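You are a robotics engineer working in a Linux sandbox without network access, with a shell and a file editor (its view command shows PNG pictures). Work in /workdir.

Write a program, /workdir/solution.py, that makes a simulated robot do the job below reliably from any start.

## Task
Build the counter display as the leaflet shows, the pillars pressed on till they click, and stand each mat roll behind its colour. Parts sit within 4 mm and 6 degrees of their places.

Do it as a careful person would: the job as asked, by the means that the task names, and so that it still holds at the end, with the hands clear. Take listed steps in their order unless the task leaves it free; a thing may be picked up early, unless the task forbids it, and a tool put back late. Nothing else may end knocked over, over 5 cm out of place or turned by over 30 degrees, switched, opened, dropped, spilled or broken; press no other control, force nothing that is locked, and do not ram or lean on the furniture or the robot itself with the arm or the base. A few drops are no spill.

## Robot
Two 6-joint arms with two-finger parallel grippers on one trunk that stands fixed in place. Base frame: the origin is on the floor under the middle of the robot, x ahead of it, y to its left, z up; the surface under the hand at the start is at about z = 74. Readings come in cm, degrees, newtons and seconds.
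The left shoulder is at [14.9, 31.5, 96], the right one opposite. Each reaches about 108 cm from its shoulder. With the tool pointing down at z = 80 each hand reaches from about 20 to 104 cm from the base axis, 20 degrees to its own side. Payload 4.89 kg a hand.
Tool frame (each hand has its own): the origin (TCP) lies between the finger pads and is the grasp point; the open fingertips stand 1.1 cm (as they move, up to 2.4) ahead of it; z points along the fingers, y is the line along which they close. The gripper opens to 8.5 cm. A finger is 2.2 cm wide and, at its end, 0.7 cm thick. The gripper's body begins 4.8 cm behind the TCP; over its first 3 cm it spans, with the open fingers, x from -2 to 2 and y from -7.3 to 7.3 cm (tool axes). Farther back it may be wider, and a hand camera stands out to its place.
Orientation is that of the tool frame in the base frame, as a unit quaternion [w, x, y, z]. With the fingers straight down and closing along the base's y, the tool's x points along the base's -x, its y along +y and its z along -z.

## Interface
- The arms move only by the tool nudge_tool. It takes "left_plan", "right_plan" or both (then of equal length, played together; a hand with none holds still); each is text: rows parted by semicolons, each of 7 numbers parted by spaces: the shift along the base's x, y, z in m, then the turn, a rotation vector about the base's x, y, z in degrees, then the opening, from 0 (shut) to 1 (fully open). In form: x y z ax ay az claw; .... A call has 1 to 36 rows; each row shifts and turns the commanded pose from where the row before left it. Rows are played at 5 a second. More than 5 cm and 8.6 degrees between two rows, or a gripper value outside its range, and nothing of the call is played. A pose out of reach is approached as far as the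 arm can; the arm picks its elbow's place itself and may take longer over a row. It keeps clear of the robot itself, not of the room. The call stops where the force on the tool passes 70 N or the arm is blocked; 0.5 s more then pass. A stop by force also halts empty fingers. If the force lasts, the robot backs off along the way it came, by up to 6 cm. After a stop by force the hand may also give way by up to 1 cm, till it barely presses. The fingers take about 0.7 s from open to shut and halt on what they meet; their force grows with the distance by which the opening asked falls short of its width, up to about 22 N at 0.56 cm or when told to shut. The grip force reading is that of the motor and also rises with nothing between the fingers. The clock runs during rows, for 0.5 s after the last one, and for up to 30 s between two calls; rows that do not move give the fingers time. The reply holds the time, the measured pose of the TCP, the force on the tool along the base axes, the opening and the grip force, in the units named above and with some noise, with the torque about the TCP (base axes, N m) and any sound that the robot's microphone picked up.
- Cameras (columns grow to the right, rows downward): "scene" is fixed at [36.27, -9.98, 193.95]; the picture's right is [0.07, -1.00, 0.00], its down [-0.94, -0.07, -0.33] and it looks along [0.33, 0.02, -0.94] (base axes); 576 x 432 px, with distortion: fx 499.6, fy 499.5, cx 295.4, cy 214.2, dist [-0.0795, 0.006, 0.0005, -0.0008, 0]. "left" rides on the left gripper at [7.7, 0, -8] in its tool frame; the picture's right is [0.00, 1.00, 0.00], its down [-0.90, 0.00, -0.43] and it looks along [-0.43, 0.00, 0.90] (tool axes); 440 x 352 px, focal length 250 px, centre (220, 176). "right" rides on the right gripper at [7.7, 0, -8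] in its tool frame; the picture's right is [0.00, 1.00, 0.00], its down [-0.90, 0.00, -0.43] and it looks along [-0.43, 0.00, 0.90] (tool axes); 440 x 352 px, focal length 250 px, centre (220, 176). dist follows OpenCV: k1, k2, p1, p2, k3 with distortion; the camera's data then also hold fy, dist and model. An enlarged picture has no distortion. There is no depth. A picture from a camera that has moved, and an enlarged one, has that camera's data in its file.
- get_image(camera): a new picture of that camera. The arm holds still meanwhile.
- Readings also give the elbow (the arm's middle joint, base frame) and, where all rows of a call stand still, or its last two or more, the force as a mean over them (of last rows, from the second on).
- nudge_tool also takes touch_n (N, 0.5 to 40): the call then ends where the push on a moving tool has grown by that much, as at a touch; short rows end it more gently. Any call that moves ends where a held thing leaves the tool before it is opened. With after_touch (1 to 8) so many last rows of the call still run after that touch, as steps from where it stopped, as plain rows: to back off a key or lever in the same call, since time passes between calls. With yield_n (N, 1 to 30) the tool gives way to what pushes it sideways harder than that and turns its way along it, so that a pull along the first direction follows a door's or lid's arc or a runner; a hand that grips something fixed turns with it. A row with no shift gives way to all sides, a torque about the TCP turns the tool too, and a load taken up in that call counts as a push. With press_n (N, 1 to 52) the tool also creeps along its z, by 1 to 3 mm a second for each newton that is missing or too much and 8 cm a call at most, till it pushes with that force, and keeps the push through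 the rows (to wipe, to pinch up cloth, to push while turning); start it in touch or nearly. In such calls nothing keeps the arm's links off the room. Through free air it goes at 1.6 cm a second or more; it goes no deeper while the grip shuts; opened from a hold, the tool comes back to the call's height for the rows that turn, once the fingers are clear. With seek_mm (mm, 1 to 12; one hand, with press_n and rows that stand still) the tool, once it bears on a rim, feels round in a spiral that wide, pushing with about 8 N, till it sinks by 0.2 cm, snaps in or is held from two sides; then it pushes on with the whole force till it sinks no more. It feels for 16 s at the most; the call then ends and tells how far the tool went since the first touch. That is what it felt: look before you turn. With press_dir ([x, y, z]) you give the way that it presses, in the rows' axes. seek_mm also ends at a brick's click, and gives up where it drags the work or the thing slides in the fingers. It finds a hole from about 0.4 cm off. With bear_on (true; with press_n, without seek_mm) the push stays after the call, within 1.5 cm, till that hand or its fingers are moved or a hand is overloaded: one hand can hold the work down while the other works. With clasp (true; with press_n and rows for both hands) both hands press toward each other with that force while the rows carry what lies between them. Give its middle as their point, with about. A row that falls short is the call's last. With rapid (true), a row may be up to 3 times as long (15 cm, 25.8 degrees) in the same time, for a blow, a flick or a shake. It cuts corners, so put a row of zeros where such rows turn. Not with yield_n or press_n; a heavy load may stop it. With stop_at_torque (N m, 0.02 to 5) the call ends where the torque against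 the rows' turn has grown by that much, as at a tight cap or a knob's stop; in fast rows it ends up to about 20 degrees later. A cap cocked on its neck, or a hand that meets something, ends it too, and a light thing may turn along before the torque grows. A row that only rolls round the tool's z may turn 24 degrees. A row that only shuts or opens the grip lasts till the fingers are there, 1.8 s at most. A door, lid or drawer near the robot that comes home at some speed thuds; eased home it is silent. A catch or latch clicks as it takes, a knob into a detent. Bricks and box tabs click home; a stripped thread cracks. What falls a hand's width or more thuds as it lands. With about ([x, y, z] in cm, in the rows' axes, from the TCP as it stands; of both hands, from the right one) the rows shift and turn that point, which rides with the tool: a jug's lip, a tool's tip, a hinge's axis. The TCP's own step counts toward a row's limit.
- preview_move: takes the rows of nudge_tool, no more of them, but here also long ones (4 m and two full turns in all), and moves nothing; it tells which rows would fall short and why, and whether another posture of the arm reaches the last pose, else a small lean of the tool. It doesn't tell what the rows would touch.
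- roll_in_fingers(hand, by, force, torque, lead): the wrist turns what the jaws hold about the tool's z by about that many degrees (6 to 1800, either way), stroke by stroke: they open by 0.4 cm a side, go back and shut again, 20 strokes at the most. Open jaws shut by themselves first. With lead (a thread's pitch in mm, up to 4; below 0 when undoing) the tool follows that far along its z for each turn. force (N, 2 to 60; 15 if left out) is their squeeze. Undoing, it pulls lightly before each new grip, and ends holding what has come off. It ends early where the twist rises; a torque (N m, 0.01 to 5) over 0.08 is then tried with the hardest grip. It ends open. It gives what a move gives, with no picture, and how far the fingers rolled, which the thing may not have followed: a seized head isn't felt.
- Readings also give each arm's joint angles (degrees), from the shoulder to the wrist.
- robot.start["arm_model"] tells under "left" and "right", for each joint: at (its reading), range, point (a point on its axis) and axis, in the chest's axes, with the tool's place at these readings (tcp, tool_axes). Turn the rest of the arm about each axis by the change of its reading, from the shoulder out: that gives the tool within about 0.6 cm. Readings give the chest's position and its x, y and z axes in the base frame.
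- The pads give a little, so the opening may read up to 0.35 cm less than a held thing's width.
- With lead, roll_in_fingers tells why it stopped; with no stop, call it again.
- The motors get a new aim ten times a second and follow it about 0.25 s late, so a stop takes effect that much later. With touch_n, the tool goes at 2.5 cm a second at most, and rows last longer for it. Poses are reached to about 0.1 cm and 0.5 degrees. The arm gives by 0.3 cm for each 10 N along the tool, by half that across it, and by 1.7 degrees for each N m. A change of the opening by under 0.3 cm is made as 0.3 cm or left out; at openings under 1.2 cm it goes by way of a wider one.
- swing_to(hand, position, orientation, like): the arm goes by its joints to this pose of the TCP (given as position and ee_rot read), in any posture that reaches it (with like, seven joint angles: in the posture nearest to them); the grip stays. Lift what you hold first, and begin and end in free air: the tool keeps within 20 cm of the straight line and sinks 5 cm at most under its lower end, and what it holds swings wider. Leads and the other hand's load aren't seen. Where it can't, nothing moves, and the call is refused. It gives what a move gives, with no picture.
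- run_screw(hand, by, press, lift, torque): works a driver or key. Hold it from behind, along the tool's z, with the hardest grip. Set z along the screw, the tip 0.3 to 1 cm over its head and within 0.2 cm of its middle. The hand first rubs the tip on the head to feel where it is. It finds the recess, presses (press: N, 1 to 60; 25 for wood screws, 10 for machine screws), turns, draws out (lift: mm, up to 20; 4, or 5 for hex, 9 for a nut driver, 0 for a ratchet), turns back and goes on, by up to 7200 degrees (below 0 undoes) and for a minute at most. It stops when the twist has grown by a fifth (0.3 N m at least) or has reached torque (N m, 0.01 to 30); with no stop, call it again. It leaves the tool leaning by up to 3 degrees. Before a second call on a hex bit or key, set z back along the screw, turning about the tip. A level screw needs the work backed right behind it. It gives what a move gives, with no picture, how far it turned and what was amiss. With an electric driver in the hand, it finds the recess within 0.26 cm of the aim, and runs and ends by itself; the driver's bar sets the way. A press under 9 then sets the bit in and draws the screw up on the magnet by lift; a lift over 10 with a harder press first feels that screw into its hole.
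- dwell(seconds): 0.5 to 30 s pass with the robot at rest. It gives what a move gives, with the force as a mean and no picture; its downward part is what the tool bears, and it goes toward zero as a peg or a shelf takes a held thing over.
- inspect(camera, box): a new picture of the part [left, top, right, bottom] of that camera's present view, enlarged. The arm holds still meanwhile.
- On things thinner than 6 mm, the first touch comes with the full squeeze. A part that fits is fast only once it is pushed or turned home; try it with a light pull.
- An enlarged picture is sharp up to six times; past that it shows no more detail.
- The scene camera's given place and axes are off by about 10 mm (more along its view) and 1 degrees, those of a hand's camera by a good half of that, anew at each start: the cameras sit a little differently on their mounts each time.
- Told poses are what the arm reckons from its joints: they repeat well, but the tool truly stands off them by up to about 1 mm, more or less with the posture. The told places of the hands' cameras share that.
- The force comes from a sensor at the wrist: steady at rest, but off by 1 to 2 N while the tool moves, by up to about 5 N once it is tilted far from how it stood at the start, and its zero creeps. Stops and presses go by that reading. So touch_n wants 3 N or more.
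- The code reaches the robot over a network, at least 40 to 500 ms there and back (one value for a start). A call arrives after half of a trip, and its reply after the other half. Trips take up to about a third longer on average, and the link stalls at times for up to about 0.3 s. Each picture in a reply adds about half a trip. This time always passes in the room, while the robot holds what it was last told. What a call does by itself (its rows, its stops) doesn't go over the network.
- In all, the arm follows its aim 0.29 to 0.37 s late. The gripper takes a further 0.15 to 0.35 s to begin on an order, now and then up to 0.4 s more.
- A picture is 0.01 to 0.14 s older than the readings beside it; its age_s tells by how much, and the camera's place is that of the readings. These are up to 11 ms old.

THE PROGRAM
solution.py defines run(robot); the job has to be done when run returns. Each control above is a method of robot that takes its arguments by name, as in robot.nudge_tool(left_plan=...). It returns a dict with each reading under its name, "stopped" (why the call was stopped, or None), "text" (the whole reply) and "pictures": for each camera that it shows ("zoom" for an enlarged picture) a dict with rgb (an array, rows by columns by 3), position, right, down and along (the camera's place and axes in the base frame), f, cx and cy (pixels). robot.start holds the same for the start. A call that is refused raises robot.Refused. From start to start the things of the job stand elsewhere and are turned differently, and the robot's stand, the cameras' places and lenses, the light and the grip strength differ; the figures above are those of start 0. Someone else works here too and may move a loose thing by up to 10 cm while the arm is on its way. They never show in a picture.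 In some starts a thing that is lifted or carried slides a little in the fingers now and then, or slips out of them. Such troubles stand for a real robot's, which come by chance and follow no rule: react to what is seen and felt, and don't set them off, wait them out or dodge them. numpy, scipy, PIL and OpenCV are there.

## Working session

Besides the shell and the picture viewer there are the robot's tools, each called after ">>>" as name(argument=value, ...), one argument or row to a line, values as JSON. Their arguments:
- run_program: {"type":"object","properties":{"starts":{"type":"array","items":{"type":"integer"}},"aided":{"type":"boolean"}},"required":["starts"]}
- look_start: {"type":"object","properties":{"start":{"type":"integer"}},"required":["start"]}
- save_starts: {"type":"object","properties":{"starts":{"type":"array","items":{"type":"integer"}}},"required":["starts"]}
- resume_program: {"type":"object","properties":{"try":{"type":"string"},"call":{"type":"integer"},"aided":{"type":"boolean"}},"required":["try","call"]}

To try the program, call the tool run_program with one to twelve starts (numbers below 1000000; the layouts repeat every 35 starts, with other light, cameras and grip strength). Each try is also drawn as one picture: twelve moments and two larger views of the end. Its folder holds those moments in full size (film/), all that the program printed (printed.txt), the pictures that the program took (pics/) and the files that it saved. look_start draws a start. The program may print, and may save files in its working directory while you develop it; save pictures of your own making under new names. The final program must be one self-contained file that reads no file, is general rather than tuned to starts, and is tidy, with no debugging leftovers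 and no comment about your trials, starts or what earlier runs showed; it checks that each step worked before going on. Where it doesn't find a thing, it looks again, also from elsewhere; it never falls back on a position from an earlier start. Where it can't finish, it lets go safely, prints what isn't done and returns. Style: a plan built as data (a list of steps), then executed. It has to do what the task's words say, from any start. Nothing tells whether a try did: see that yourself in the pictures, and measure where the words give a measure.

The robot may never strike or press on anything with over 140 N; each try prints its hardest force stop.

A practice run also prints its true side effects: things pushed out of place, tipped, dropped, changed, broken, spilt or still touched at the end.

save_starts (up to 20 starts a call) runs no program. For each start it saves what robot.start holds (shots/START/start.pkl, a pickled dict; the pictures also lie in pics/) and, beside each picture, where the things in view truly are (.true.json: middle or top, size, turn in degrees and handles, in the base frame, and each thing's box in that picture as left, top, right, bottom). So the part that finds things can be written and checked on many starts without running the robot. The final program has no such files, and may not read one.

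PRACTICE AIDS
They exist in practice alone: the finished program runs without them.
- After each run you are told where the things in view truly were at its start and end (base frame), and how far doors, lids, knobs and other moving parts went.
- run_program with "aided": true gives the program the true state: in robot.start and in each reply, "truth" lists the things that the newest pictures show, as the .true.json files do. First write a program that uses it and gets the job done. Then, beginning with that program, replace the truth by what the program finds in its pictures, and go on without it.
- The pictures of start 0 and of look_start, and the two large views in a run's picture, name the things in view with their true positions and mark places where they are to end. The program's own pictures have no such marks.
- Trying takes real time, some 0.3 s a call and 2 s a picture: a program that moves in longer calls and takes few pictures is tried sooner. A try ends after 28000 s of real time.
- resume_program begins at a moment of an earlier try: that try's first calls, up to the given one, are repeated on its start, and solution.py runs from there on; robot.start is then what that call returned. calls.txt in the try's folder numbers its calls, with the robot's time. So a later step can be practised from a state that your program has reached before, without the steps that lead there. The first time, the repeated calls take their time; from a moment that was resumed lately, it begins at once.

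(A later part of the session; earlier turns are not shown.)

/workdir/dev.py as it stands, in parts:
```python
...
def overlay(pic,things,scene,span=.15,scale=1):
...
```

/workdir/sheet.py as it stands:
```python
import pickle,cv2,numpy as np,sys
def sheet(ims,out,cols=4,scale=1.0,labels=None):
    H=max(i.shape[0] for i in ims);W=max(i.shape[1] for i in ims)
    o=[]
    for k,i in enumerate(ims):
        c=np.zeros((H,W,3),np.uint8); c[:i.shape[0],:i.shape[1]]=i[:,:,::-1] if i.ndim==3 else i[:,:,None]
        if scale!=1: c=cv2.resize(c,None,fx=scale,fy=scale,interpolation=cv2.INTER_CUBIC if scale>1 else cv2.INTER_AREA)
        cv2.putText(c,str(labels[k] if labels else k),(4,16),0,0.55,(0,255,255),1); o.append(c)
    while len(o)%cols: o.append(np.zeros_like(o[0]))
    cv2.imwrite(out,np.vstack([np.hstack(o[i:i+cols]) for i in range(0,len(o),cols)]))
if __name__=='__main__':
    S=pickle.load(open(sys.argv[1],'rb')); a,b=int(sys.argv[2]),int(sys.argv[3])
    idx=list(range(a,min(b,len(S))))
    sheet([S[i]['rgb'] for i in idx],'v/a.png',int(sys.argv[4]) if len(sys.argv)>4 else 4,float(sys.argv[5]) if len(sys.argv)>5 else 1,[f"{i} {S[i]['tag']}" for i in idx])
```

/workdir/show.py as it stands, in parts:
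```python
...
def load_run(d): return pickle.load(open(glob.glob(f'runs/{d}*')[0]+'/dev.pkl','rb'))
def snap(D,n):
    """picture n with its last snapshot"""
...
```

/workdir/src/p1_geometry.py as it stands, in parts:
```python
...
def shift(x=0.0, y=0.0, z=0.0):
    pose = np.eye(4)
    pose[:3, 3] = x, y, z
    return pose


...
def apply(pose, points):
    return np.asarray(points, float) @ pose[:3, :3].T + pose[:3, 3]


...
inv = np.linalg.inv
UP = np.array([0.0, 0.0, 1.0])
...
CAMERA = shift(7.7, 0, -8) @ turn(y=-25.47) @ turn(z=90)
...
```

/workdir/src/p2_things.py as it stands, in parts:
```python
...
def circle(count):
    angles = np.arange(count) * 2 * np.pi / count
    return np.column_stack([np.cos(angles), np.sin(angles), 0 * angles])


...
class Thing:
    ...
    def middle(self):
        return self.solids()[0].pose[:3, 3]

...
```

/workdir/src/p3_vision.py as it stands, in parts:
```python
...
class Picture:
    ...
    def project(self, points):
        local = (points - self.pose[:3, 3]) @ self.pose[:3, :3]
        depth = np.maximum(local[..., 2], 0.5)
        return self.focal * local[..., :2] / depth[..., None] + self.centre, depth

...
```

```bash
cd /workdir && cat src/p5_cell.py src/p6_job.py
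```

```text
# ---------------------------------------------------------------- the workplace

# Poses of the right hand; the left one's are their mirror images.
PARKED = shift(45, -55, 110) @ DOWN
OVERVIEWS = [shift(60, -25, 113) @ pointing(0, 5), shift(77, -38, 111) @ pointing(90, 0),
             shift(75, -8, 110) @ pointing(-90, 0)]
OTHER_VIEWS = [shift(62, -46, 112) @ pointing(0, 5), shift(86, -24, 112) @ pointing(0, 10, 140),
               shift(66, -4, 112) @ pointing(10, 5)]
LOOSE = ["deck", *COLUMNS, *COLUMNS, "roll holder", "card", "leaflet"] + ["pillar"] * 4


def mirrored(side, pose):
    return MIRROR[side] @ pose @ MIRROR[side]


class Workplace:
    """The two arms and what is known of the things on the table."""

    def __init__(self, robot):
        self.arms = {side: Arm(robot, side) for side in MIRROR}
        self.things = [UNSEEN]
        self.display = []  # the base and the parts that sit on it

    def other(self, arm):
        return next(other for other in self.arms.values() if other is not arm)

    def all_but(self, *excepted):
        return [thing for thing in self.things if thing not in excepted]

    def loose(self, kind):
        return [thing for thing in self.all_but(*self.display) if thing.kind == kind]

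    def carrier(self):
        """The part of the display that the next parts go into."""
        return next((part for part in self.display if part.kind == "deck"), self.display[0])

    # ---- moving

    def gaps(self, arm):
        carried, things = arm.carried(), self.all_but(arm.load) + [THE_TABLE]
        other = self.other(arm).balls()
        return lambda tools: clearance(arm.side, tools, carried, things, other)

    def travel(self, arm, goal, opening=None):
        if arm.play(route(arm.side, arm.tool, goal, self.gaps(arm)) + [goal], opening):
            raise Trouble("the arm was stopped on its way")

    def park(self, arm):
        goal = mirrored(arm.side, PARKED)
        if distance(arm.tool, goal) > 2:
            self.travel(arm, goal)

    def take_turn(self, side):
        self.park(self.other(self.arms[side]))
        return self.arms[side]

    # ---- looking

    def view(self, arm, point, distances, dislike):
        """Brings the camera to the free viewpoint that is disliked least."""
        tools = np.concatenate([viewpoints(arm.side, point, away) for away in distances])
        joints = solve_arm(arm.side, tools)[0]
        sights = point - (tools @ CAMERA)[:, :3, 3]
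        sights /= np.linalg.norm(sights, axis=1, keepdims=True)
        effort = np.abs(joints - solve_arm(arm.side, arm.tool)[0]).max(1) / 150
        costs = np.nan_to_num(dislike(sights, joints) + effort + 3 * strain(arm.side, tools), nan=np.inf)
        order = np.argsort(costs)[:np.isfinite(costs).sum()]
        free = order[self.gaps(arm)(tools[order]) > 3.5]
        if not len(free):
            raise Trouble("no place to look from")
        self.travel(arm, tools[free[0]])

    def look_along(self, arm, point, distances, direction):
        direction = np.array(direction) / np.linalg.norm(direction)
        self.view(arm, point, distances, lambda sights, _: 5 * np.linalg.norm(sights - direction, axis=1))

    def overview(self, views):
        pictures = {}
        for side in MIRROR:
            arm, pictures[side] = self.take_turn(side), []
            for view in views:
                self.travel(arm, mirrored(side, view), None if arm.load else FULL_GAP)
                pictures[side].append(arm.picture())
                if arm.load:
                    pictures[side][-1].blot(arm.balls(), 0.7)
        return pictures

    def calibrate(self):
        """Finds the base and, from pictures of it all round, how the cameras sit on the hands."""
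        pictures = {side: [] for side in MIRROR}
        for views in (OVERVIEWS, OTHER_VIEWS):
            for side, more in self.overview(views).items():
                pictures[side] += more
            score, base = find("base", sum(pictures.values(), []), [])
            if score > 0.1:
                break
        else:
            raise Trouble("the base is not to be seen")
        for side in ("left", "right"):
            arm = self.take_turn(side)
            for roll in (85, 0, -85, -150):
                self.view(arm, base.middle(), (36, 42),
                          lambda sights, joints: np.abs(joints[:, 5] - roll) / 20 + 4 * sights[:, 2])
                pictures[side].append(arm.picture())
        every = sum(pictures.values(), [])
        told = {side: pictures[side][0].pose for side in MIRROR}
        mounts = [Freedom(pictures[side], [0.6] * 6) for side in MIRROR]
        fit(every, [base], mounts + [sliding([base])], [base], (2, 1.5, 1, 1, 0.7, 0.5, 0.3))
        face_front(base, every)
        score, deck = find("deck", every, [base])
        marks = [base, deck] if score > 0.3 else [base]
        fit(every, marks, mounts + [sliding([mark]) for mark in marks], marks, FINE)
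        if min(support(pictures[side], base, marks) for side in MIRROR) < 0.65:
            raise Trouble("the pictures of the base do not agree")
        for side, arm in self.arms.items():
            arm.mount = arm.mount @ inv(told[side]) @ pictures[side][0].pose
            arm.hand_margin = 0.35
        self.display, self.things = [base], [UNSEEN] + marks
        return every

    def survey(self, pictures=None):
        """Brings what is known up to date; looks from elsewhere too if anything is missing."""
        pictures = pictures or sum(self.overview(OVERVIEWS).values(), [])
        if not self.locate(pictures):
            self.things.append(UNSEEN)
            self.locate(pictures + sum(self.overview(OTHER_VIEWS).values(), []))

    def locate(self, pictures):
        """Keeps the things that are where they were and searches for the rest; True if none lack."""
        held = [arm.load for arm in self.arms.values() if arm.load]
        scene = self.all_but(UNSEEN, *held)
        complete = self.locate_display(pictures, scene)
        known = self.display + [thing for thing in self.all_but(UNSEEN, *held, *self.display)
                                if thing.kind == "card holder" or self.settle(pictures, thing, scene)]
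        for number, kind in enumerate(LOOSE):
            if sum(thing.kind == kind for thing in known + held) <= LOOSE[:number].count(kind):
                score, thing = find(kind, pictures, known)
                if score < (0.3 if kind == "pillar" else 0.08):
                    complete = False
                    known += self.loose(kind) if kind == "leaflet" else []
                    continue
                known.append(thing)
                if kind == "card":
                    known = [other for other in known if other.kind != "card holder"]
                    known.append(Thing("card holder", thing.pose @ shift(z=-1.6)))
        self.things = known + held
        for thing in self.all_but(*held, *self.display):
            if thing.kind in COLUMNS:
                self.settle(pictures, thing, known)
        return complete

    def locate_display(self, pictures, scene):
        carrier = self.carrier()
        if self.settle(pictures, carrier, scene, self.display):
            return True
        height = carrier.pose[2, 3] - TABLE_TOP
        _, layers, yaws = RESTS[carrier.kind][0]
        rest = shift(z=height), [(level + height, colours) for level, colours in layers], yaws
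        score, found = find(carrier.kind, pictures, [], [rest])
        if score < 0.1:
            return False
        if carrier.kind == "base":
            face_front(found, pictures)
        motion = found.pose @ inv(carrier.pose)
        for part in self.display:
            part.pose = motion @ part.pose
        return self.settle(pictures, carrier, self.display, self.display)

    def settle(self, pictures, thing, scene, group=None):
        """Fits a thing, with what moves along with it, near its place; tells whether it is there."""
        group = group or [thing]
        before = [member.pose for member in group]
        fit(pictures, [thing], [sliding(group)], scene, (1.0, 0.7) + FINE)
        if support(pictures, thing, scene) > 0.45:
            return True
        for member, pose in zip(group, before):
            member.pose = pose
        return False


# ---------------------------------------------------------------- picking up

class Lost(Trouble):
    """A thing is not where it was thought to be; the table has to be surveyed again."""


def is_lying(part):
    return abs(part.pose[2, 2]) < 0.5


def stance_of(work, part):
    return Stance(part, work.all_but(part), skews=SKEWS if part.kind == "card" else (0,))


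def with_holder(work, part):
    return [part] + (work.loose("card holder") if part.kind == "card" else [])


def examine(work, part):
    """A closer look at what the overview leaves unsure: a pillar's ends, the card's place."""
    middle = part.middle()
    arm = work.take_turn("left" if middle[1] > 0 else "right")
    front = part.pose[:3, 1] * np.sign(part.pose[0, 1])
    directions = ([front - 0.9 * UP + aside * part.pose[:3, 0] for aside in (-0.7, 0.7)]
                  if part.kind == "card" else [-UP])
    pictures = []
    for direction in directions:
        work.look_along(arm, middle, (26, 32, 40), direction)
        pictures.append(arm.picture(np.vstack([part.corners() - 2, part.corners() + 2])))
    if part.kind == "pillar":
        guesses = [part, reversed_rod(part)]
        for guess in guesses:
            fit(pictures, [guess], [sliding([guess])], work.all_but(part), ROUGH + FINE)
        part.pose = max(guesses, key=lambda g: support(pictures, g, work.all_but(part), 0.12)).pose
    if not work.settle(pictures, part, work.things, with_holder(work, part)):
        raise Lost(f"the {part.kind} is not where it was")


def pick_up(work, arm, source, number):
    part, handling = source.part, source.handling
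    hold = handling.grips[number][1]
    on_part = inv(part.pose) @ source.best(arm.side, number)[1]
    work.travel(arm, part.pose @ on_part @ shift(z=-APPROACH), handling.opening)
    planned = part.pose
    picture = arm.picture(np.vstack([part.corners() - 1, part.corners() + 1]))
    if part.kind != "card" and not work.settle([picture], part, work.things):
        raise Lost(f"the {part.kind} is not where it was")
    if distance(planned, part.pose) > 0.8:
        raise Lost(f"the {part.kind} has moved")
    goal = part.pose @ on_part
    arm.go(goal @ shift(z=-APPROACH + 1))
    if arm.feel(goal, 5) and distance(arm.tool, goal) > 0.3:
        arm.go(arm.tool @ shift(z=-APPROACH))
        raise Lost(f"something is in the way to the {part.kind}")
    arm.go(goal)
    arm.set_opening(0)
    if not holds(arm, part):
        let_go(arm, handling.opening)
        raise Lost(f"the fingers missed the {part.kind}")
    # The jaws centre the part and turn it to lie flat between them.
    twin = min(handling.twins, key=lambda t: np.abs(inv(t @ hold) @ on_part - np.eye(4)).sum())
    slack = inv(arm.tool) @ part.pose @ twin @ hold
    pitch = turn_between(np.eye(4), slack)[1]
    gripped = arm.tool @ offset([slack[0, 3], 0, slack[2, 3], 0, pitch, 0]) @ inv(hold)
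    motion = gripped @ inv(part.pose @ twin)
    for thing in with_holder(work, part):
        thing.pose = motion @ thing.pose
    part.pose = gripped
    arm.hold(part)
    arm.go(shift(z=source.rise + 0.5) @ arm.tool, 1.2)
    if not holds(arm, part):
        raise Lost(f"the {part.kind} slipped out")


def holds(arm, part):
    width = HANDLING[part.kind].width
    return max(width - 0.6, 0.15) < arm.gap < width + 0.4


def let_go(arm, opening):
    arm.hold(None)
    arm.set_opening(opening)
    arm.go(arm.tool @ shift(z=-APPROACH), 1.5)


# ---------------------------------------------------------------- putting in

HEADROOM = 2.5
STEADY = [0.06, 0.05, 0.06, 0.4, 0.5, 0.4]  # how well a part's place in the fingers is known
SLIPPED = [1.0, 0.1, 1.0, 1.0, 10.0, 1.0]


def sight_in(work, arm, seat):
    """Measures, in the same pictures, where the display stands and how the load sits in the hand."""
    part, carrier = arm.load, work.carrier()
    target = Thing(part.kind, carrier.pose @ seat)
    margin = 4 if part.kind == "pillar" else 7
    pictures = [arm.picture(np.vstack([part.corners(), target.middle() + margin * circle(8)]))]
    cameras = []
    if part.kind == "card":
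        pictures.append(work.other(arm).picture(np.vstack([part.corners(), carrier.corners()])))
        pictures[1].blot(arm.balls(), 0.6)
        cameras = [Freedom(pictures[1:], [0.15, 0.15, 0.15, 0.25, 0.25, 0.25])]
    before = [member.pose for member in work.display]
    fit(pictures, [carrier], [sliding(work.display, 0.7)] + cameras, work.things, ROUGH + FINE)
    if support(pictures, carrier, work.things) < 0.45:
        for member, pose in zip(work.display, before):
            member.pose = pose
        raise Lost("the display is not where it was")
    expected, corners = part.pose, part.corners()
    fit(pictures, [part], [Freedom([part], SLIPPED, [arm.tool])], work.things, ROUGH + FINE)
    if np.abs(part.corners() - corners).max() < 0.3:
        part.pose = expected
        fit(pictures, [part], [Freedom([part], STEADY, [arm.tool])], work.things, FINE)
    arm.hold(part)


def line_up(work, arm, seat, rise):
    """Brings the load straight over its seat, so high above it."""
    for _ in range(4):
        sight_in(work, arm, seat)
        wanted = shift(z=rise) @ work.carrier().pose @ seat
        error = Thing(arm.load.kind, wanted).corners() - arm.load.corners()
        arm.go(wanted @ inv(arm.in_hand), 1.0)
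        if np.abs(error[:, :2]).max() < 0.15 and np.abs(error[:, 2]).max() < 0.5:
            return


def put_in(work, arm, target, number):
    """Carries the load to its seat and lowers it in; returns the seat as the grip turns it."""
    part, carrier = arm.load, work.carrier()
    tool = target.best(arm.side, number)[1]
    seat = inv(carrier.pose) @ tool @ inv(target.handling.grips[number][1])
    work.travel(arm, shift(z=target.lift) @ carrier.pose @ seat @ inv(arm.in_hand))
    if part.kind == "card":
        across = target.part.pose[:3, 1]
        work.view(work.other(arm), target.part.middle(), (45, 55, 65),
                  lambda sights, _: 8 * (1 - np.abs(sights @ across)))
    for along in (0, 0, 0.25, -0.25, 0.5, -0.5):
        if not holds(arm, part):
            raise Lost(f"the {part.kind} slipped out")
        line_up(work, arm, seat, target.rise)
        aside = shift(*along * np.cross(arm.tool[:3, 1], UP))
        goal = aside @ carrier.pose @ seat @ inv(arm.in_hand)
        if along:
            arm.go(shift(z=target.rise) @ goal)
        arm.feel(shift(z=-0.5) @ goal, 6)
        if arm.tool[2, 3] - goal[2, 3] < 0.4:
            return seat
        arm.go(shift(z=target.rise) @ goal, 1.0)
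    raise Trouble(f"the {part.kind} does not go in")


def press_home(arm):
    """Pushes straight down till the catch clicks."""
    for force in (20, 8):
        arm.feel(shift(z=-2.0) @ arm.tool, force, 0.25)
        if arm.heard:
            return True
    return False


# ---------------------------------------------------------------- the job

@dataclass
class Step:
    """One part to be fitted, and its seat on the base."""
    kind: str
    seat: np.ndarray
    name: str
    part: Thing = None


def make_plan(base):
    """The leaflet's steps. Of like parts the farthest go first, so the hand need not pass them."""
    def farthest_first(places, side):
        shoulder = apply(inv(base.pose) @ MIRROR[side], SHOULDER)[:2]
        return sorted(places, key=lambda place: -np.linalg.norm(place - shoulder))

    colour_at = {x: kind for kind, x in COLUMNS.items()}
    plan = [Step("pillar", shift(x, y, 2.0), f"pillar {number + 1} on its stud")
            for number, (x, y) in enumerate(farthest_first(STUDS, "right"))]
    plan += [Step("deck", shift(z=8.0), "the deck on the pillars")]
    plan += [Step(colour_at[x], shift(x, y, 1.2), f"the {'front' if y < 0 else 'back'} {colour_at[x]}")
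             for x, y in farthest_first(RECESSES, "left")]
    return plan + [Step("card", shift(0, SLOT, 8.6), "the header card in its slot")]


def choose_part(work, step):
    """The loose part and the grip that suit a step best."""
    offers = []
    for part in work.loose(step.kind):
        source = stance_of(work, part)
        target = Stance(Thing(step.kind, work.display[0].pose @ step.seat), work.all_but(part), HEADROOM)
        offers.append((*choose_grip(source, target), source, target))
    if not offers:
        raise Lost(f"no {step.kind} is to be seen")
    return min(offers, key=lambda offer: offer[0])


def fit_part(work, step):
    _, side, number, source, target = choose_part(work, step)
    if is_lying(source.part) or step.kind == "card":
        examine(work, source.part)
        _, side, number, source, target = choose_part(work, step)
    if side is None:
        raise Trouble(f"no grip serves for the {step.kind}")
    arm, part = work.take_turn(side), source.part
    pick_up(work, arm, source, number)
    seat = put_in(work, arm, target, number)
    clicked = step.kind != "pillar" or press_home(arm)
    let_go(arm, source.handling.opening)
    part.pose = work.carrier().pose @ seat
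    work.display.append(part)
    step.part = part


def run(robot):
    work = Workplace(robot)
    work.survey(work.calibrate())
    for step in make_plan(work.display[0]):
        for attempt in range(3):
            try:
                fit_part(work, step)
                break
            except Lost:
                work.survey()
    for arm in work.arms.values():
        work.park(arm)
```

```bash
cd /workdir && cat wrap.py show.py mkdev.sh; ls runs/009_start6 runs/009_start6/film; cat runs/009_start6/log.txt | cut -c1-200 | head -50
```

```text
# ================================================================ development wrapper
import pickle, time, traceback
_LOG = open('log.txt', 'w'); _PICS = []; _STATE = {'clock': 0, 'truth': {}, 'depth': 0, 'calls': 0}
np.set_printoptions(precision=2, suppress=True, linewidth=200)
def log(*a):
    print(f"{_STATE['clock']:6.1f} #{_STATE['calls']:<3}" + ' ' * _STATE['depth'], *a, file=_LOG, flush=True)
class _Spy:
    def __init__(s, r): s.r = r; s.start = r.start; s.Refused = r.Refused
    def __getattr__(s, n):
        def call(**k):
            r = getattr(s.r, n)(**k); _STATE['calls'] += 1
            _STATE['clock'] = r.get('clock', _STATE['clock'])
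            if r.get('truth') is not None and r.get('pictures'): _STATE['truth'] = r['truth']
            if n == 'nudge_tool':
                side = 'left' if 'left_plan' in k else 'right'
                if r['stopped'] or r.get('heard') or 'touch_n' in k:
                    log('.', side[0], k.get('touch_n'), str(r['stopped'])[:0 if 'as was asked' in str(r['stopped']) else 200], 'heard' if r.get('heard') else '', r.get('heard') or '', 'p', r[side + '_position'], 'F', r[side + '_wrist_force'], 'gap', r[side + '_finger_gap'])
            return r
        return call
_pinit = Picture.__init__
def _pi(s, shot, pose, gains):
    _pinit(s, shot, pose, gains); s.shot = shot; s.number = len(_PICS); s.truth = _STATE['truth']; _PICS.append(s)
Picture.__init__ = _pi
_NAMES = {'base': 'display base', 'deck': 'hole deck', 'card': 'header card', 'pillar': 'pillar', 'roll holder': 'roll holder', 'leaflet': 'leaflet'}
def _terr(t, pics):
    c = apply(t.pose, [0, 0, {'pillar': 3.55, 'leaflet': 13.25, 'base': 1.5, 'deck': 1.3, 'roll holder': 1.6}.get(t.kind, 7.5)])
    q = min((x for p in pics for x in (p.truth or []) if x['name'] == _NAMES.get(t.kind, 'mat roll')), key=lambda x: np.linalg.norm(c - x['centre']), default=None)
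    return '' if q is None else f"err {c - q['centre']} yaw {yaw_of(t.pose):.1f}/{q['yaw']} tilt {np.degrees(np.arccos(min(1, abs(t.pose[2, 2])))):.1f}/{q['tilt']}"
_SNAPS = []
def _snap(tag, pics, things, scene):
    _SNAPS.append((tag, [(p.number, p.pose.copy(), p.labels == 0) for p in pics[:2]], [scene.index(t) if t in scene else None for t in things], [(t.kind, t.pose.copy()) for t in scene]))
def _wrap(owner, name, after=None):
    f = getattr(owner, name) if isinstance(owner, type) else owner[name]
    def g(*a, **k):
        pre = after(a, None, None) if after else None
        _STATE['depth'] += 1
        try: r = f(*a, **k)
        except Trouble as e:
            if not getattr(e, 'told', 0): log('!!', name, type(e).__name__, e); e.told = 1
            raise
        finally: _STATE['depth'] -= 1
        if after: after(a, r, pre or True)
        return r
    setattr(owner, name, g) if isinstance(owner, type) else owner.__setitem__(name, g)
def _a_settle(a, r, pre):
    if pre is None: return [a[2].pose]
    if len(a[1]) <= 2 or not r:
        log('settle', a[2].kind, r, 'pic', a[1][0].number, 'moved', (a[2].pose - pre[0])[:3, 3], f'sup {support(a[1], a[2], a[3]):.2f}', _terr(a[2], a[1]))
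        _snap('settle', a[1], [a[2]], list(a[3]))
def _a_sight(a, r, pre):
    w, arm = a[0], a[1]
    if pre is None: return [arm.in_hand, w.carrier().pose, len(_PICS)]
    P = _PICS[pre[2]:]; d = arm.in_hand @ inv(pre[0])
    log('sight pic', pre[2], 'inhand', d[:3, 3], turn_between(np.eye(4), d), f'sup {support(P, arm.load, w.things):.2f}', 'carrier', (w.carrier().pose - pre[1])[:2, 3], f'{yaw_of(w.carrier().pose @ inv(pre[1])):.2f} sup {support(P, w.carrier(), w.things):.2f}', _terr(arm.load, P), '|', _terr(w.carrier(), P)[:24])
    _snap('sight', P, [arm.load, w.carrier()], list(w.things))
def _a_pick(a, r, pre):
    if pre is None:
        G = a[2].handling.grips[a[3]][1]
        log('PICK', a[2].part.kind, a[1].side, 'grip', a[3], f'tilt {np.degrees(np.arctan2(G[0, 2], -G[2, 2])):.0f}', 'at', a[2].part.pose[:3, 3], f'cost {a[2].best(a[1].side, a[3])[0]:.1f}')
def _a_locate(a, r, pre):
    if pre is not None:
        log('LOCATE', r, ' | '.join(f'{t.kind[:4]} {t.pose[:2, 3]} {support(a[1], t, a[0].things):.2f} {_terr(t, a[1])[4:23]}' for t in a[0].things if t.kind not in ('card holder', 'unseen')))
        _snap('locate', a[1], [t for t in a[0].things if t.kind not in ('card holder', 'unseen')], list(a[0].things))
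def _a_step(a, r, pre):
    if pre is None: log('STEP', a[1].name)
_wrap(Workplace, 'settle', _a_settle); _wrap(Workplace, 'locate', _a_locate)
_wrap(globals(), 'sight_in', _a_sight); _wrap(globals(), 'pick_up', _a_pick); _wrap(globals(), 'fit_part', _a_step)
for _n in ('travel', 'calibrate', 'survey', 'view'): _wrap(Workplace, _n)
for _n in _EXTRA: _wrap(globals(), _n, lambda a, r, pre, _n=_n: log(_n, '->', r if not isinstance(r, np.ndarray) else '') if pre else None)
_run = run
def run(robot):
    t0 = time.time()
    try: _run(_Spy(robot))
    except Exception: log(traceback.format_exc()); print(traceback.format_exc()[-400:])
    log('END', f'real {time.time() - t0:.0f}s cpu {time.process_time():.0f}s pics {len(_PICS)}')
    pickle.dump(([dict(p.shot, pose=p.pose, gains=p.gains, truth=p.truth) for p in _PICS], _SNAPS), open('dev.pkl', 'wb'))
from dev import *
import sys
def load_run(d): return pickle.load(open(glob.glob(f'runs/{d}*')[0]+'/dev.pkl','rb'))
def snap(D,n):
    """picture n with its last snapshot"""
    shots,snaps=D; sh=shots[n]; pic=Picture(sh,sh['pose'],sh['gains']); pic.rgb=sh['rgb']
    for tag,pics,idx,scene in reversed(snaps):
        for k,pose,mask in pics:
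            if k==n:
                pic.pose=pose; pic.labels[mask]=0; S=[Thing(*t) for t in scene]
                return pic,[S[i] for i in idx if i is not None],S
    return pic,[],[]
if __name__=='__main__':
    ims=[];lab=[]
    for a in sys.argv[1:]:
        if '_' in a: D=load_run(a); continue
        pic,T,S=snap(D,int(a)); im=overlay(pic,T,S); m=pic.labels==0; im[m]=im[m]*.6+np.array([40,0,40]); ims.append(im); lab.append(a)
    sheet(ims,'v/a.png',3 if len(ims)!=4 else 2,1 if len(ims)>4 else 1.3,lab)
#!/bin/bash
cd /workdir; (cat src/p*.py; echo; echo "_EXTRA=[n for n in ('press_home','put_in','examine','press_with_fingertips','regrip','put_aside','check_seat','final_check','free_hands') if n in globals()]"; cat wrap.py) > solution.py; python3 -m py_compile solution.py
runs/009_start6:
calls.txt
dev.pkl
film
film.png
log.txt
pics
printed.txt
solution.py

runs/009_start6/film:
00_0s.png
01_23s.png
02_37s.png
03_58s.png
04_96s.png
05_108s.png
06_131s.png
07_147s.png
08_174s.png
09_207s.png
10_230s.png
11_260s.png
  73.6 #31   LOCATE True base [ 77.88 -10.81] 0.97 [-0.02 -0.01  0.  ] | deck [ 81.63 -45.09] 0.98 [-0.07  0.01  0.  ] | red  [77.96 10.97] 0.61 [-0.04 -0.03  0.  ] | pink [75.6   5.66] 0.64 [-0.   -0
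  73.6 #31  STEP pillar 1 on its stud
  73.6 #31   PICK pillar right grip 3 tilt 0 at [ 79.1  -24.99  74.  ] cost 0.0
  96.3 #33    settle pillar True pic 14 moved [-0.02 -0.02  0.  ] sup 0.51 err [-0.02 -0.    0.05] yaw 22.1/-78.0 tilt 0.0/0
 100.5 #35    . r 5 None   p [79.11, -25.09, 79.07] F [0.3, -0.3, 0.7] gap 3.76
 107.9 #40    sight pic 15 inhand [-0.45  0.04  0.71] [0.28 2.03 0.  ] sup 0.62 carrier [-0.11  0.13] 0.01 sup 0.94 err [ 0.34  0.19 -0.73] yaw 11.3/-75.0 tilt 1.8/1 | err [-0.13  0.12  0.  ] 
 109.7 #42    sight pic 16 inhand [ 0.38 -0.   -0.36] [ 0.06 -2.13  0.01] sup 0.77 carrier [-0.   -0.03] 0.00 sup 0.93 err [ 0.03  0.08 -0.28] yaw 11.8/-74.0 tilt 1.9/2 | err [-0.13  0.09  0.  ] 
 111.3 #44    sight pic 17 inhand [-0.   -0.01  0.  ] [-0.14  0.09  0.  ] sup 0.75 carrier [-0.02  0.01] -0.01 sup 0.93 err [ 0.01  0.08 -0.39] yaw 11.3/-75.0 tilt 0.2/0 | err [-0.16  0.09  0.  ] 
 115.0 #46    . r 6    p [86.71, -3.04, 81.23] F [0.2, 0.1, 0.9] gap 2.0
 115.0 #46   put_in -> 
 116.9 #47    . r 20  heard snap p [86.74, -3.05, 81.15] F [-0.6, 0.5, 1.2] gap 2.0
 116.9 #47   press_home -> True
 120.2 #49  STEP pillar 2 on its stud
 120.2 #49   PICK pillar right grip 3 tilt 0 at [ 74.73 -26.55  74.  ] cost 0.0
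 124.2 #51    settle pillar True pic 18 moved [-0.06  0.02  0.  ] sup 0.54 err [-0.03  0.07  0.05] yaw 55.9/-94.0 tilt 0.0/0
 128.7 #53    . r 5 None   p [74.64, -26.59, 79.04] F [0.0, 0.0, 0.1] gap 3.85
 135.9 #58    sight pic 19 inhand [ 0.3  -0.01 -0.11] [-0.77 -2.54  0.06] sup 0.71 carrier [-0.01 -0.01] 0.10 sup 0.93 err [-0.24 -0.02  0.03] yaw 11.5/-94.0 tilt 2.5/0 | err [-0.07  0.08  0.  ] 
 137.9 #60    sight pic 20 inhand [-0.46  0.02  0.5 ] [ 0.47  2.87 -0.02] sup 0.75 carrier [-0.03  0.01] -0.07 sup 0.91 err [ 0.08  0.15 -0.45] yaw 11.4/-94.0 tilt 2.8/2 | err [-0.1   0.08  0.  ] 
 139.6 #62    sight pic 21 inhand [-0.  0.  0.] [ 0.03  0.01 -0.01] sup 0.76 carrier [0.05 0.01] 0.03 sup 0.93 err [ 0.2   0.09 -0.44] yaw 12.0/-94.0 tilt 0.3/0 | err [-0.06  0.1   0.  ] 
 143.6 #64    . r 6 None   p [88.98, -14.22, 81.23] F [0.8, -1.6, 3.7] gap 2.0
 143.6 #64   put_in -> 
 145.7 #65    . r 20  heard snap p [89.05, -14.24, 81.13] F [-1.2, -0.4, 3.1] gap 2.0
 145.7 #65   press_home -> True
 149.0 #67  STEP pillar 3 on its stud
 154.9 #68   PICK pillar left grip 3 tilt 0 at [ 62.55 -25.96  74.  ] cost 0.0
 162.6 #70    settle pillar True pic 22 moved [-0.13  0.03  0.  ] sup 0.48 err [-0.08  0.08  0.05] yaw 30.7/-106.0 tilt 0.0/0
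 166.8 #72    . l 5 None   p [62.4, -25.91, 79.08] F [-0.1, 0.3, 0.5] gap 3.85
 173.9 #77    sight pic 23 inhand [-0.27  0.01  0.37] [-0.08  0.36 -0.05] sup 0.82 carrier [ 0.03 -0.16] -0.14 sup 0.76 err [ 0.06 -0.13 -0.35] yaw -33.6/-98.0 tilt 0.4/0 | err [-0.03 -0.06  0.  ] 
 175.9 #79    sight pic 24 inhand [ 0.01  0.   -0.  ] [-0.02  0.08  0.  ] sup 0.81 carrier [ 0.03 -0.02] -0.02 sup 0.80 err [ 0.11 -0.1  -0.34] yaw -33.3/-98.0 tilt 0.2/0 | err [-0.   -0.08  0.  ] 
 179.6 #81    . l 6    p [66.23, -7.19, 81.19] F [0.5, 0.2, 1.4] gap 2.0
 179.6 #81   put_in -> 
 181.4 #82    . l 20  heard snap p [66.25, -7.24, 81.04] F [1.8, -0.6, -0.3] gap 2.0
 181.4 #82   press_home -> True
 184.7 #84  STEP pillar 4 on its stud
 191.2 #85   PICK pillar right grip 3 tilt 0 at [ 62.27 -32.09  74.  ] cost 0.0
 194.9 #87    settle pillar True pic 25 moved [-0.11 -0.    0.  ] sup 0.55 err [-0.03  0.01  0.05] yaw 71.8/-124.0 tilt 0.0/0
 200.2 #89    . r 5 None   p [62.12, -32.21, 79.09] F [0.2, 0.1, 0.1] gap 3.85
 207.0 #94    sight pic 26 inhand [-0.27  0.02  0.46] [-0.23  0.51  0.02] sup 0.73 carrier [-0.04  0.11] 0.03 sup 0.92 err [ 0.17  0.13 -0.51] yaw 11.8/-139.0 tilt 0.7/0 | err [-0.04  0.03  0.  ] 
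 209.1 #96    sight pic 27 inhand [ 0.    0.01 -0.02] [ 0.09  0.12 -0.03] sup 0.76 carrier [ 0.   -0.01] -0.03 sup 0.92 err [ 0.21  0.06 -0.49] yaw 11.4/-140.0 tilt 0.3/1 | err [-0.04  0.03  0.  ] 
 212.7 #98    . r 6    p [68.55, -18.5, 81.95] F [1.7, 1.2, 0.5] gap 2.0
 214.4 #100   sight pic 28 inhand [-0.   -0.   -0.01] [ 0.01  0.1  -0.01] sup 0.85 carrier [-0.01  0.01] 0.03 sup 0.92 err [ 0.22  0.09 -0.45] yaw 11.2/-140.0 tilt 0.4/1 | err [0.05 0.03 0.  ] yaw
 218.3 #102   . r 6    p [68.57, -18.46, 81.25] F [0.2, -0.2, 1.1] gap 2.0
 218.3 #102  put_in -> 
 220.0 #103   . r 20  heard snap p [68.59, -18.43, 81.1] F [0.9, 0.0, 1.4] gap 2.0
 220.0 #103  press_home -> True
 223.3 #105 STEP the deck on the pillars
 223.3 #105  PICK deck right grip 21 tilt -0 at [ 81.63 -45.09  74.  ] cost 0.3
 228.2 #107   settle deck True pic 29 moved [0.13 0.01 0.  ] sup 0.95 err [0.06 0.02 0.  ] yaw -74.2/-74.0 tilt 0.0/0
 232.4 #109   . r 5 None   p [87.24, -43.51, 77.3] F [0.2, 0.1, 0.6] gap 3.56
 242.1 #114    !! sight_in Lost the display is not where it was
```

```bash
cd /workdir && python3 - <<'E'
from show import *
D=load_run('009_start6')
ims=[];lab=[]
for n in (15,16,19,20,29,30):
    pic,T,S=snap(D,n); im=overlay(pic,T,S); ims.append(im); lab.append(str(n))
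sheet(ims,'v/a.png',3,1.2,lab)
E
```

```text
(no output)
```

View /workdir/v/a.png

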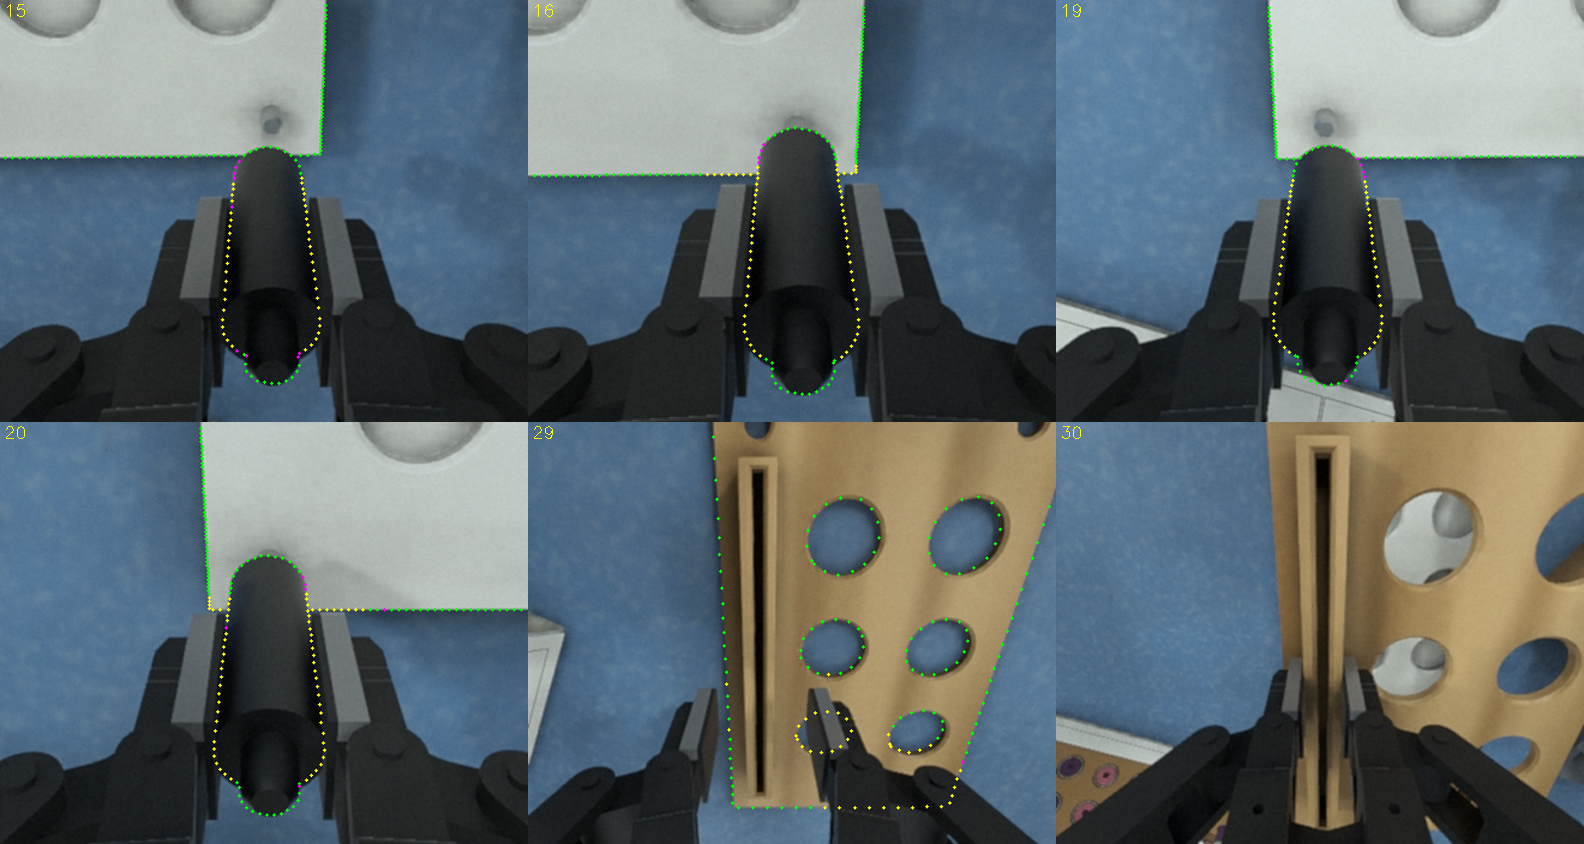

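View /workdir/runs/009_start6/film.png

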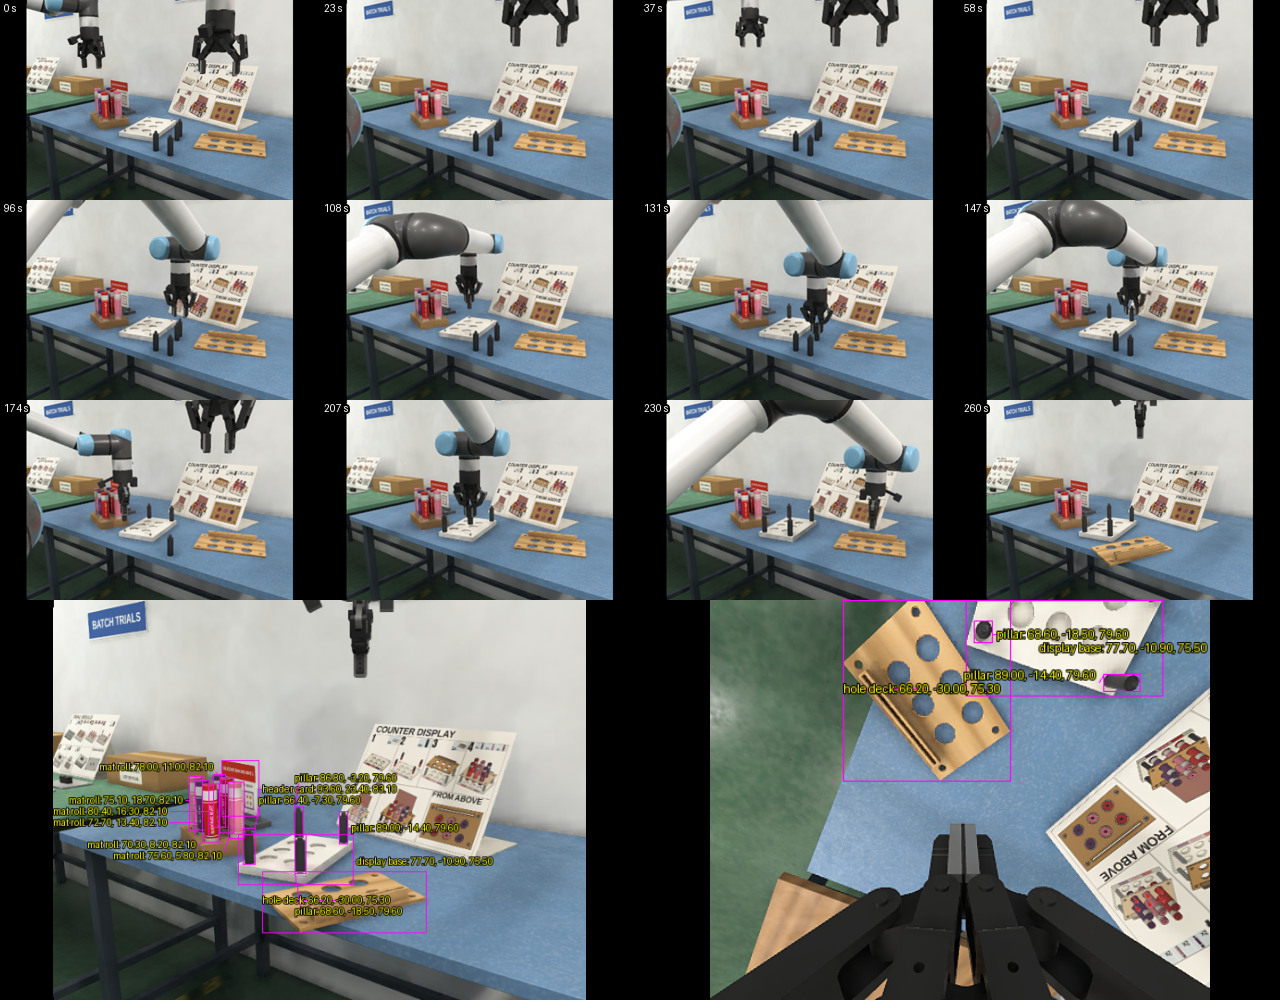

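```bash
cd /workdir && python3 - <<'E'
from show import *
D=load_run('009_start6')
for n in range(29,len(D[0])):
    sh=D[0][n]; tool=sh['pose']@inv(CAMERA)
    print(n,tool[:3,3].round(2),[ (t['centre'],t['yaw'],t['tilt']) for t in sh['truth'] if t['name']=='hole deck'])
print([t for t in D[0][30]['truth'] if t['name']=='hole deck'])
ims=[D[0][n]['rgb'] for n in range(30,len(D[0]))]
sheet(ims,'v/a.png',2,1.5,[str(n) for n in range(30,len(D[0]))])
E
tail -16 runs/009_start6/calls.txt | cut -c1-250
```

```text
29 [ 87.16 -43.45  83.31] [([81.7, -45.1, 75.3], -74.0, 0)]
30 [ 78.97 -16.44  90.77] [([77.8, -10.8, 87.9], -169.0, 1)]
31 [ 60.01 -25.14 113.95] [([60.2, -19.4, 111.1], 180.0, 5)]
32 [ 77.06 -37.95 112.14] [([71.2, -38.1, 107.9], -90.0, 1)]
33 [ 74.89  -8.03 110.98] [([80.6, -8.0, 106.7], 90.0, 1)]
[{'name': 'hole deck', 'centre': [77.8, -10.8, 87.9], 'size': [24.0, 15.0, 2.6], 'yaw': -169.0, 'tilt': 1, 'foot_top_z': [86.5, 89.3]}]
106 228.2 s nudge_tool
107 228.5 s inspect
108 229.9 s nudge_tool
109 232.4 s nudge_tool
110 233.6 s nudge_tool
111 235.3 s nudge_tool
112 236.9 s nudge_tool
113 242.1 s nudge_tool
114 242.2 s inspect
115 245.7 s nudge_tool
116 245.8 s get_image
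117 250.2 s nudge_tool
118 250.3 s get_image
119 257.3 s nudge_tool
120 257.5 s get_image
121 260.0 s nudge_tool
```

View /workdir/v/a.png

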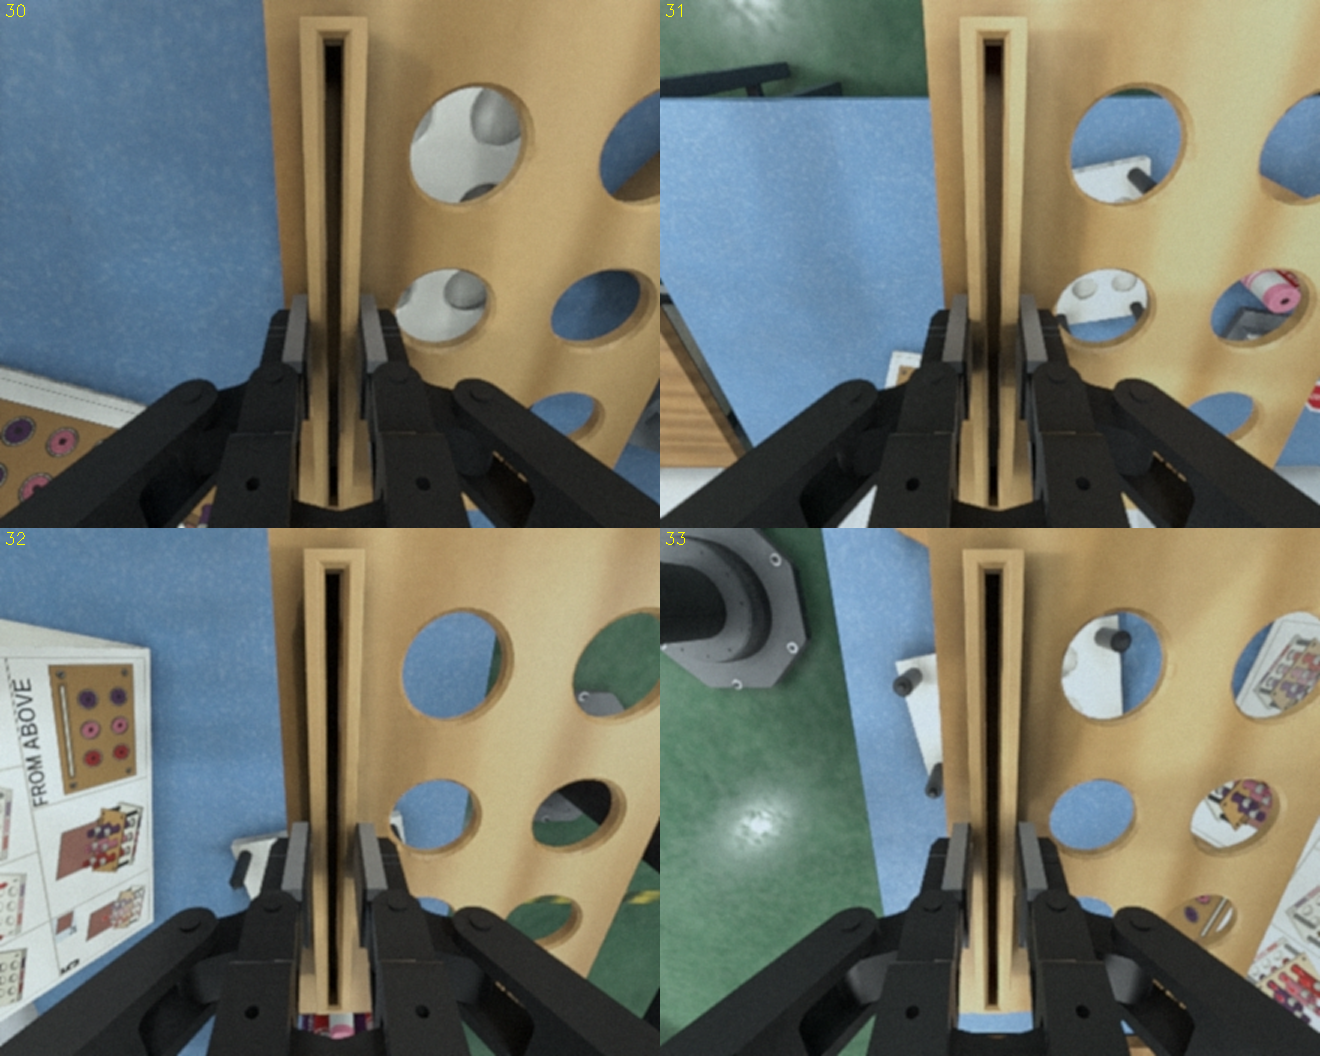

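```bash
cd /workdir && cat dev.py | head -60; python3 - <<'E'
from show import *
D=load_run('009_start6')
ims=[]
for n in (15,19,23,26):
    sh=D[0][n]
    pic,T,S=snap(D,n)
    q=min((t for t in sh['truth'] if t['name']=='pillar'),key=lambda t:np.linalg.norm(np.array(t['centre'])-T[0].middle()))
    print(q)
    pose=shift(*q['centre'])@shift(z=-3.55)
    K=3
    im=cv2.resize(np.clip(sh['rgb'].astype(float)**0.6*11,0,255).astype(np.uint8),None,fx=K,fy=K,interpolation=cv2.INTER_CUBIC)
    for r,z in ((1,0),(1,6),(.5,6),(.5,6.8),(.3,7.1)):
        px=pic.project(apply(pose,r*circle(40)+z*UP))[0]
        for p in (px+.5)*K: cv2.circle(im,(int(p[0]),int(p[1])),1,(0,255,0),-1)
    ims.append(im[100*K:340*K,160*K:290*K])
cv2.imwrite('v/a.png',np.hstack(ims)[...,::-1])
E
```

```text
import glob,pickle,time,numpy as np,cv2
from sheet import sheet
np.set_printoptions(precision=2,suppress=True,linewidth=170)
exec(''.join(open(f).read() for f in sorted(glob.glob('/workdir/src/p*.py'))))
STARTS=(1,2,3,5,6,9,10,11,14,17,18,22)
def told(shot):
    T=np.eye(4); u,_,v=np.linalg.svd(np.column_stack([shot['right'],shot['down'],shot['along']])); T[:3,:3]=u@v; T[:3,3]=shot['position']; return T
def dataset(s):
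    S=pickle.load(open(f'/workdir/runs/008_start{s}/shots.pkl','rb')); P=[]
    for side in('right','left'):
        q=[p for p in S if p['side']==side]
        off=np.mean([(told(p)@inv(CAMERA))[:3,3]-p['p'] for p in q],0)
        for p in q:
            cam=shift(*-off)@told(p); pic=Picture(p,cam,np.ones(3,np.float32)); pic.side=side; pic.tag=p['tag']; pic.rgb=p['rgb']; pic.told=cam.copy()
            b=hand_balls(p['gap']); b[:,:3]=apply(cam@inv(CAMERA),b[:,:3]); pic.blot(b,0.5); P.append(pic)
    T={(t['name'],tuple(t['centre'])):t for p in S for t in p['truth']}
    return P,list(T.values())
PAL=np.zeros((256,3),np.uint8)
for k,c in zip((TABLE,FLOOR,WHITE,DARK,WOOD,RED,PINK,PURPLE),((90,130,220),(0,120,0),(255,255,255),(60,60,60),(220,160,60),(255,0,0),(255,150,200),(130,0,200))): PAL[k]=c
def overlay(pic,things,scene,span=.15,scale=1):
    im=cv2.resize(pic.rgb,None,fx=scale,fy=scale,interpolation=cv2.INTER_CUBIC)
    for t in things:
        if t.kind=='card holder': continue
        P,N,C=expected_edges(pic,t,scene)
        if not len(P): continue
        o,seen=measure_edges(pic,P,N,C,span)
        for u,a,b in zip(pic.project(P)[0],o,seen):
            cv2.circle(im,tuple(np.int32((u+.5)*scale).tolist()),1,(0,255,0) if np.isfinite(a) else (255,0,255) if b else (255,255,0),-1)
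    return im
{'name': 'pillar', 'centre': [87.0, -3.2, 84.1], 'size': [2.0, 2.0, 7.1], 'yaw': -75.0, 'tilt': 1, 'foot_top_z': [80.5, 87.6]}
{'name': 'pillar', 'centre': [89.1, -14.2, 84.1], 'size': [2.0, 2.0, 7.1], 'yaw': -94.0, 'tilt': 0, 'foot_top_z': [80.5, 87.6]}
{'name': 'pillar', 'centre': [66.6, -7.3, 84.0], 'size': [2.0, 2.0, 7.1], 'yaw': -98.0, 'tilt': 0, 'foot_top_z': [80.5, 87.6]}
{'name': 'pillar', 'centre': [68.8, -18.6, 84.1], 'size': [2.0, 2.0, 7.1], 'yaw': -139.0, 'tilt': 0, 'foot_top_z': [80.5, 87.6]}
```

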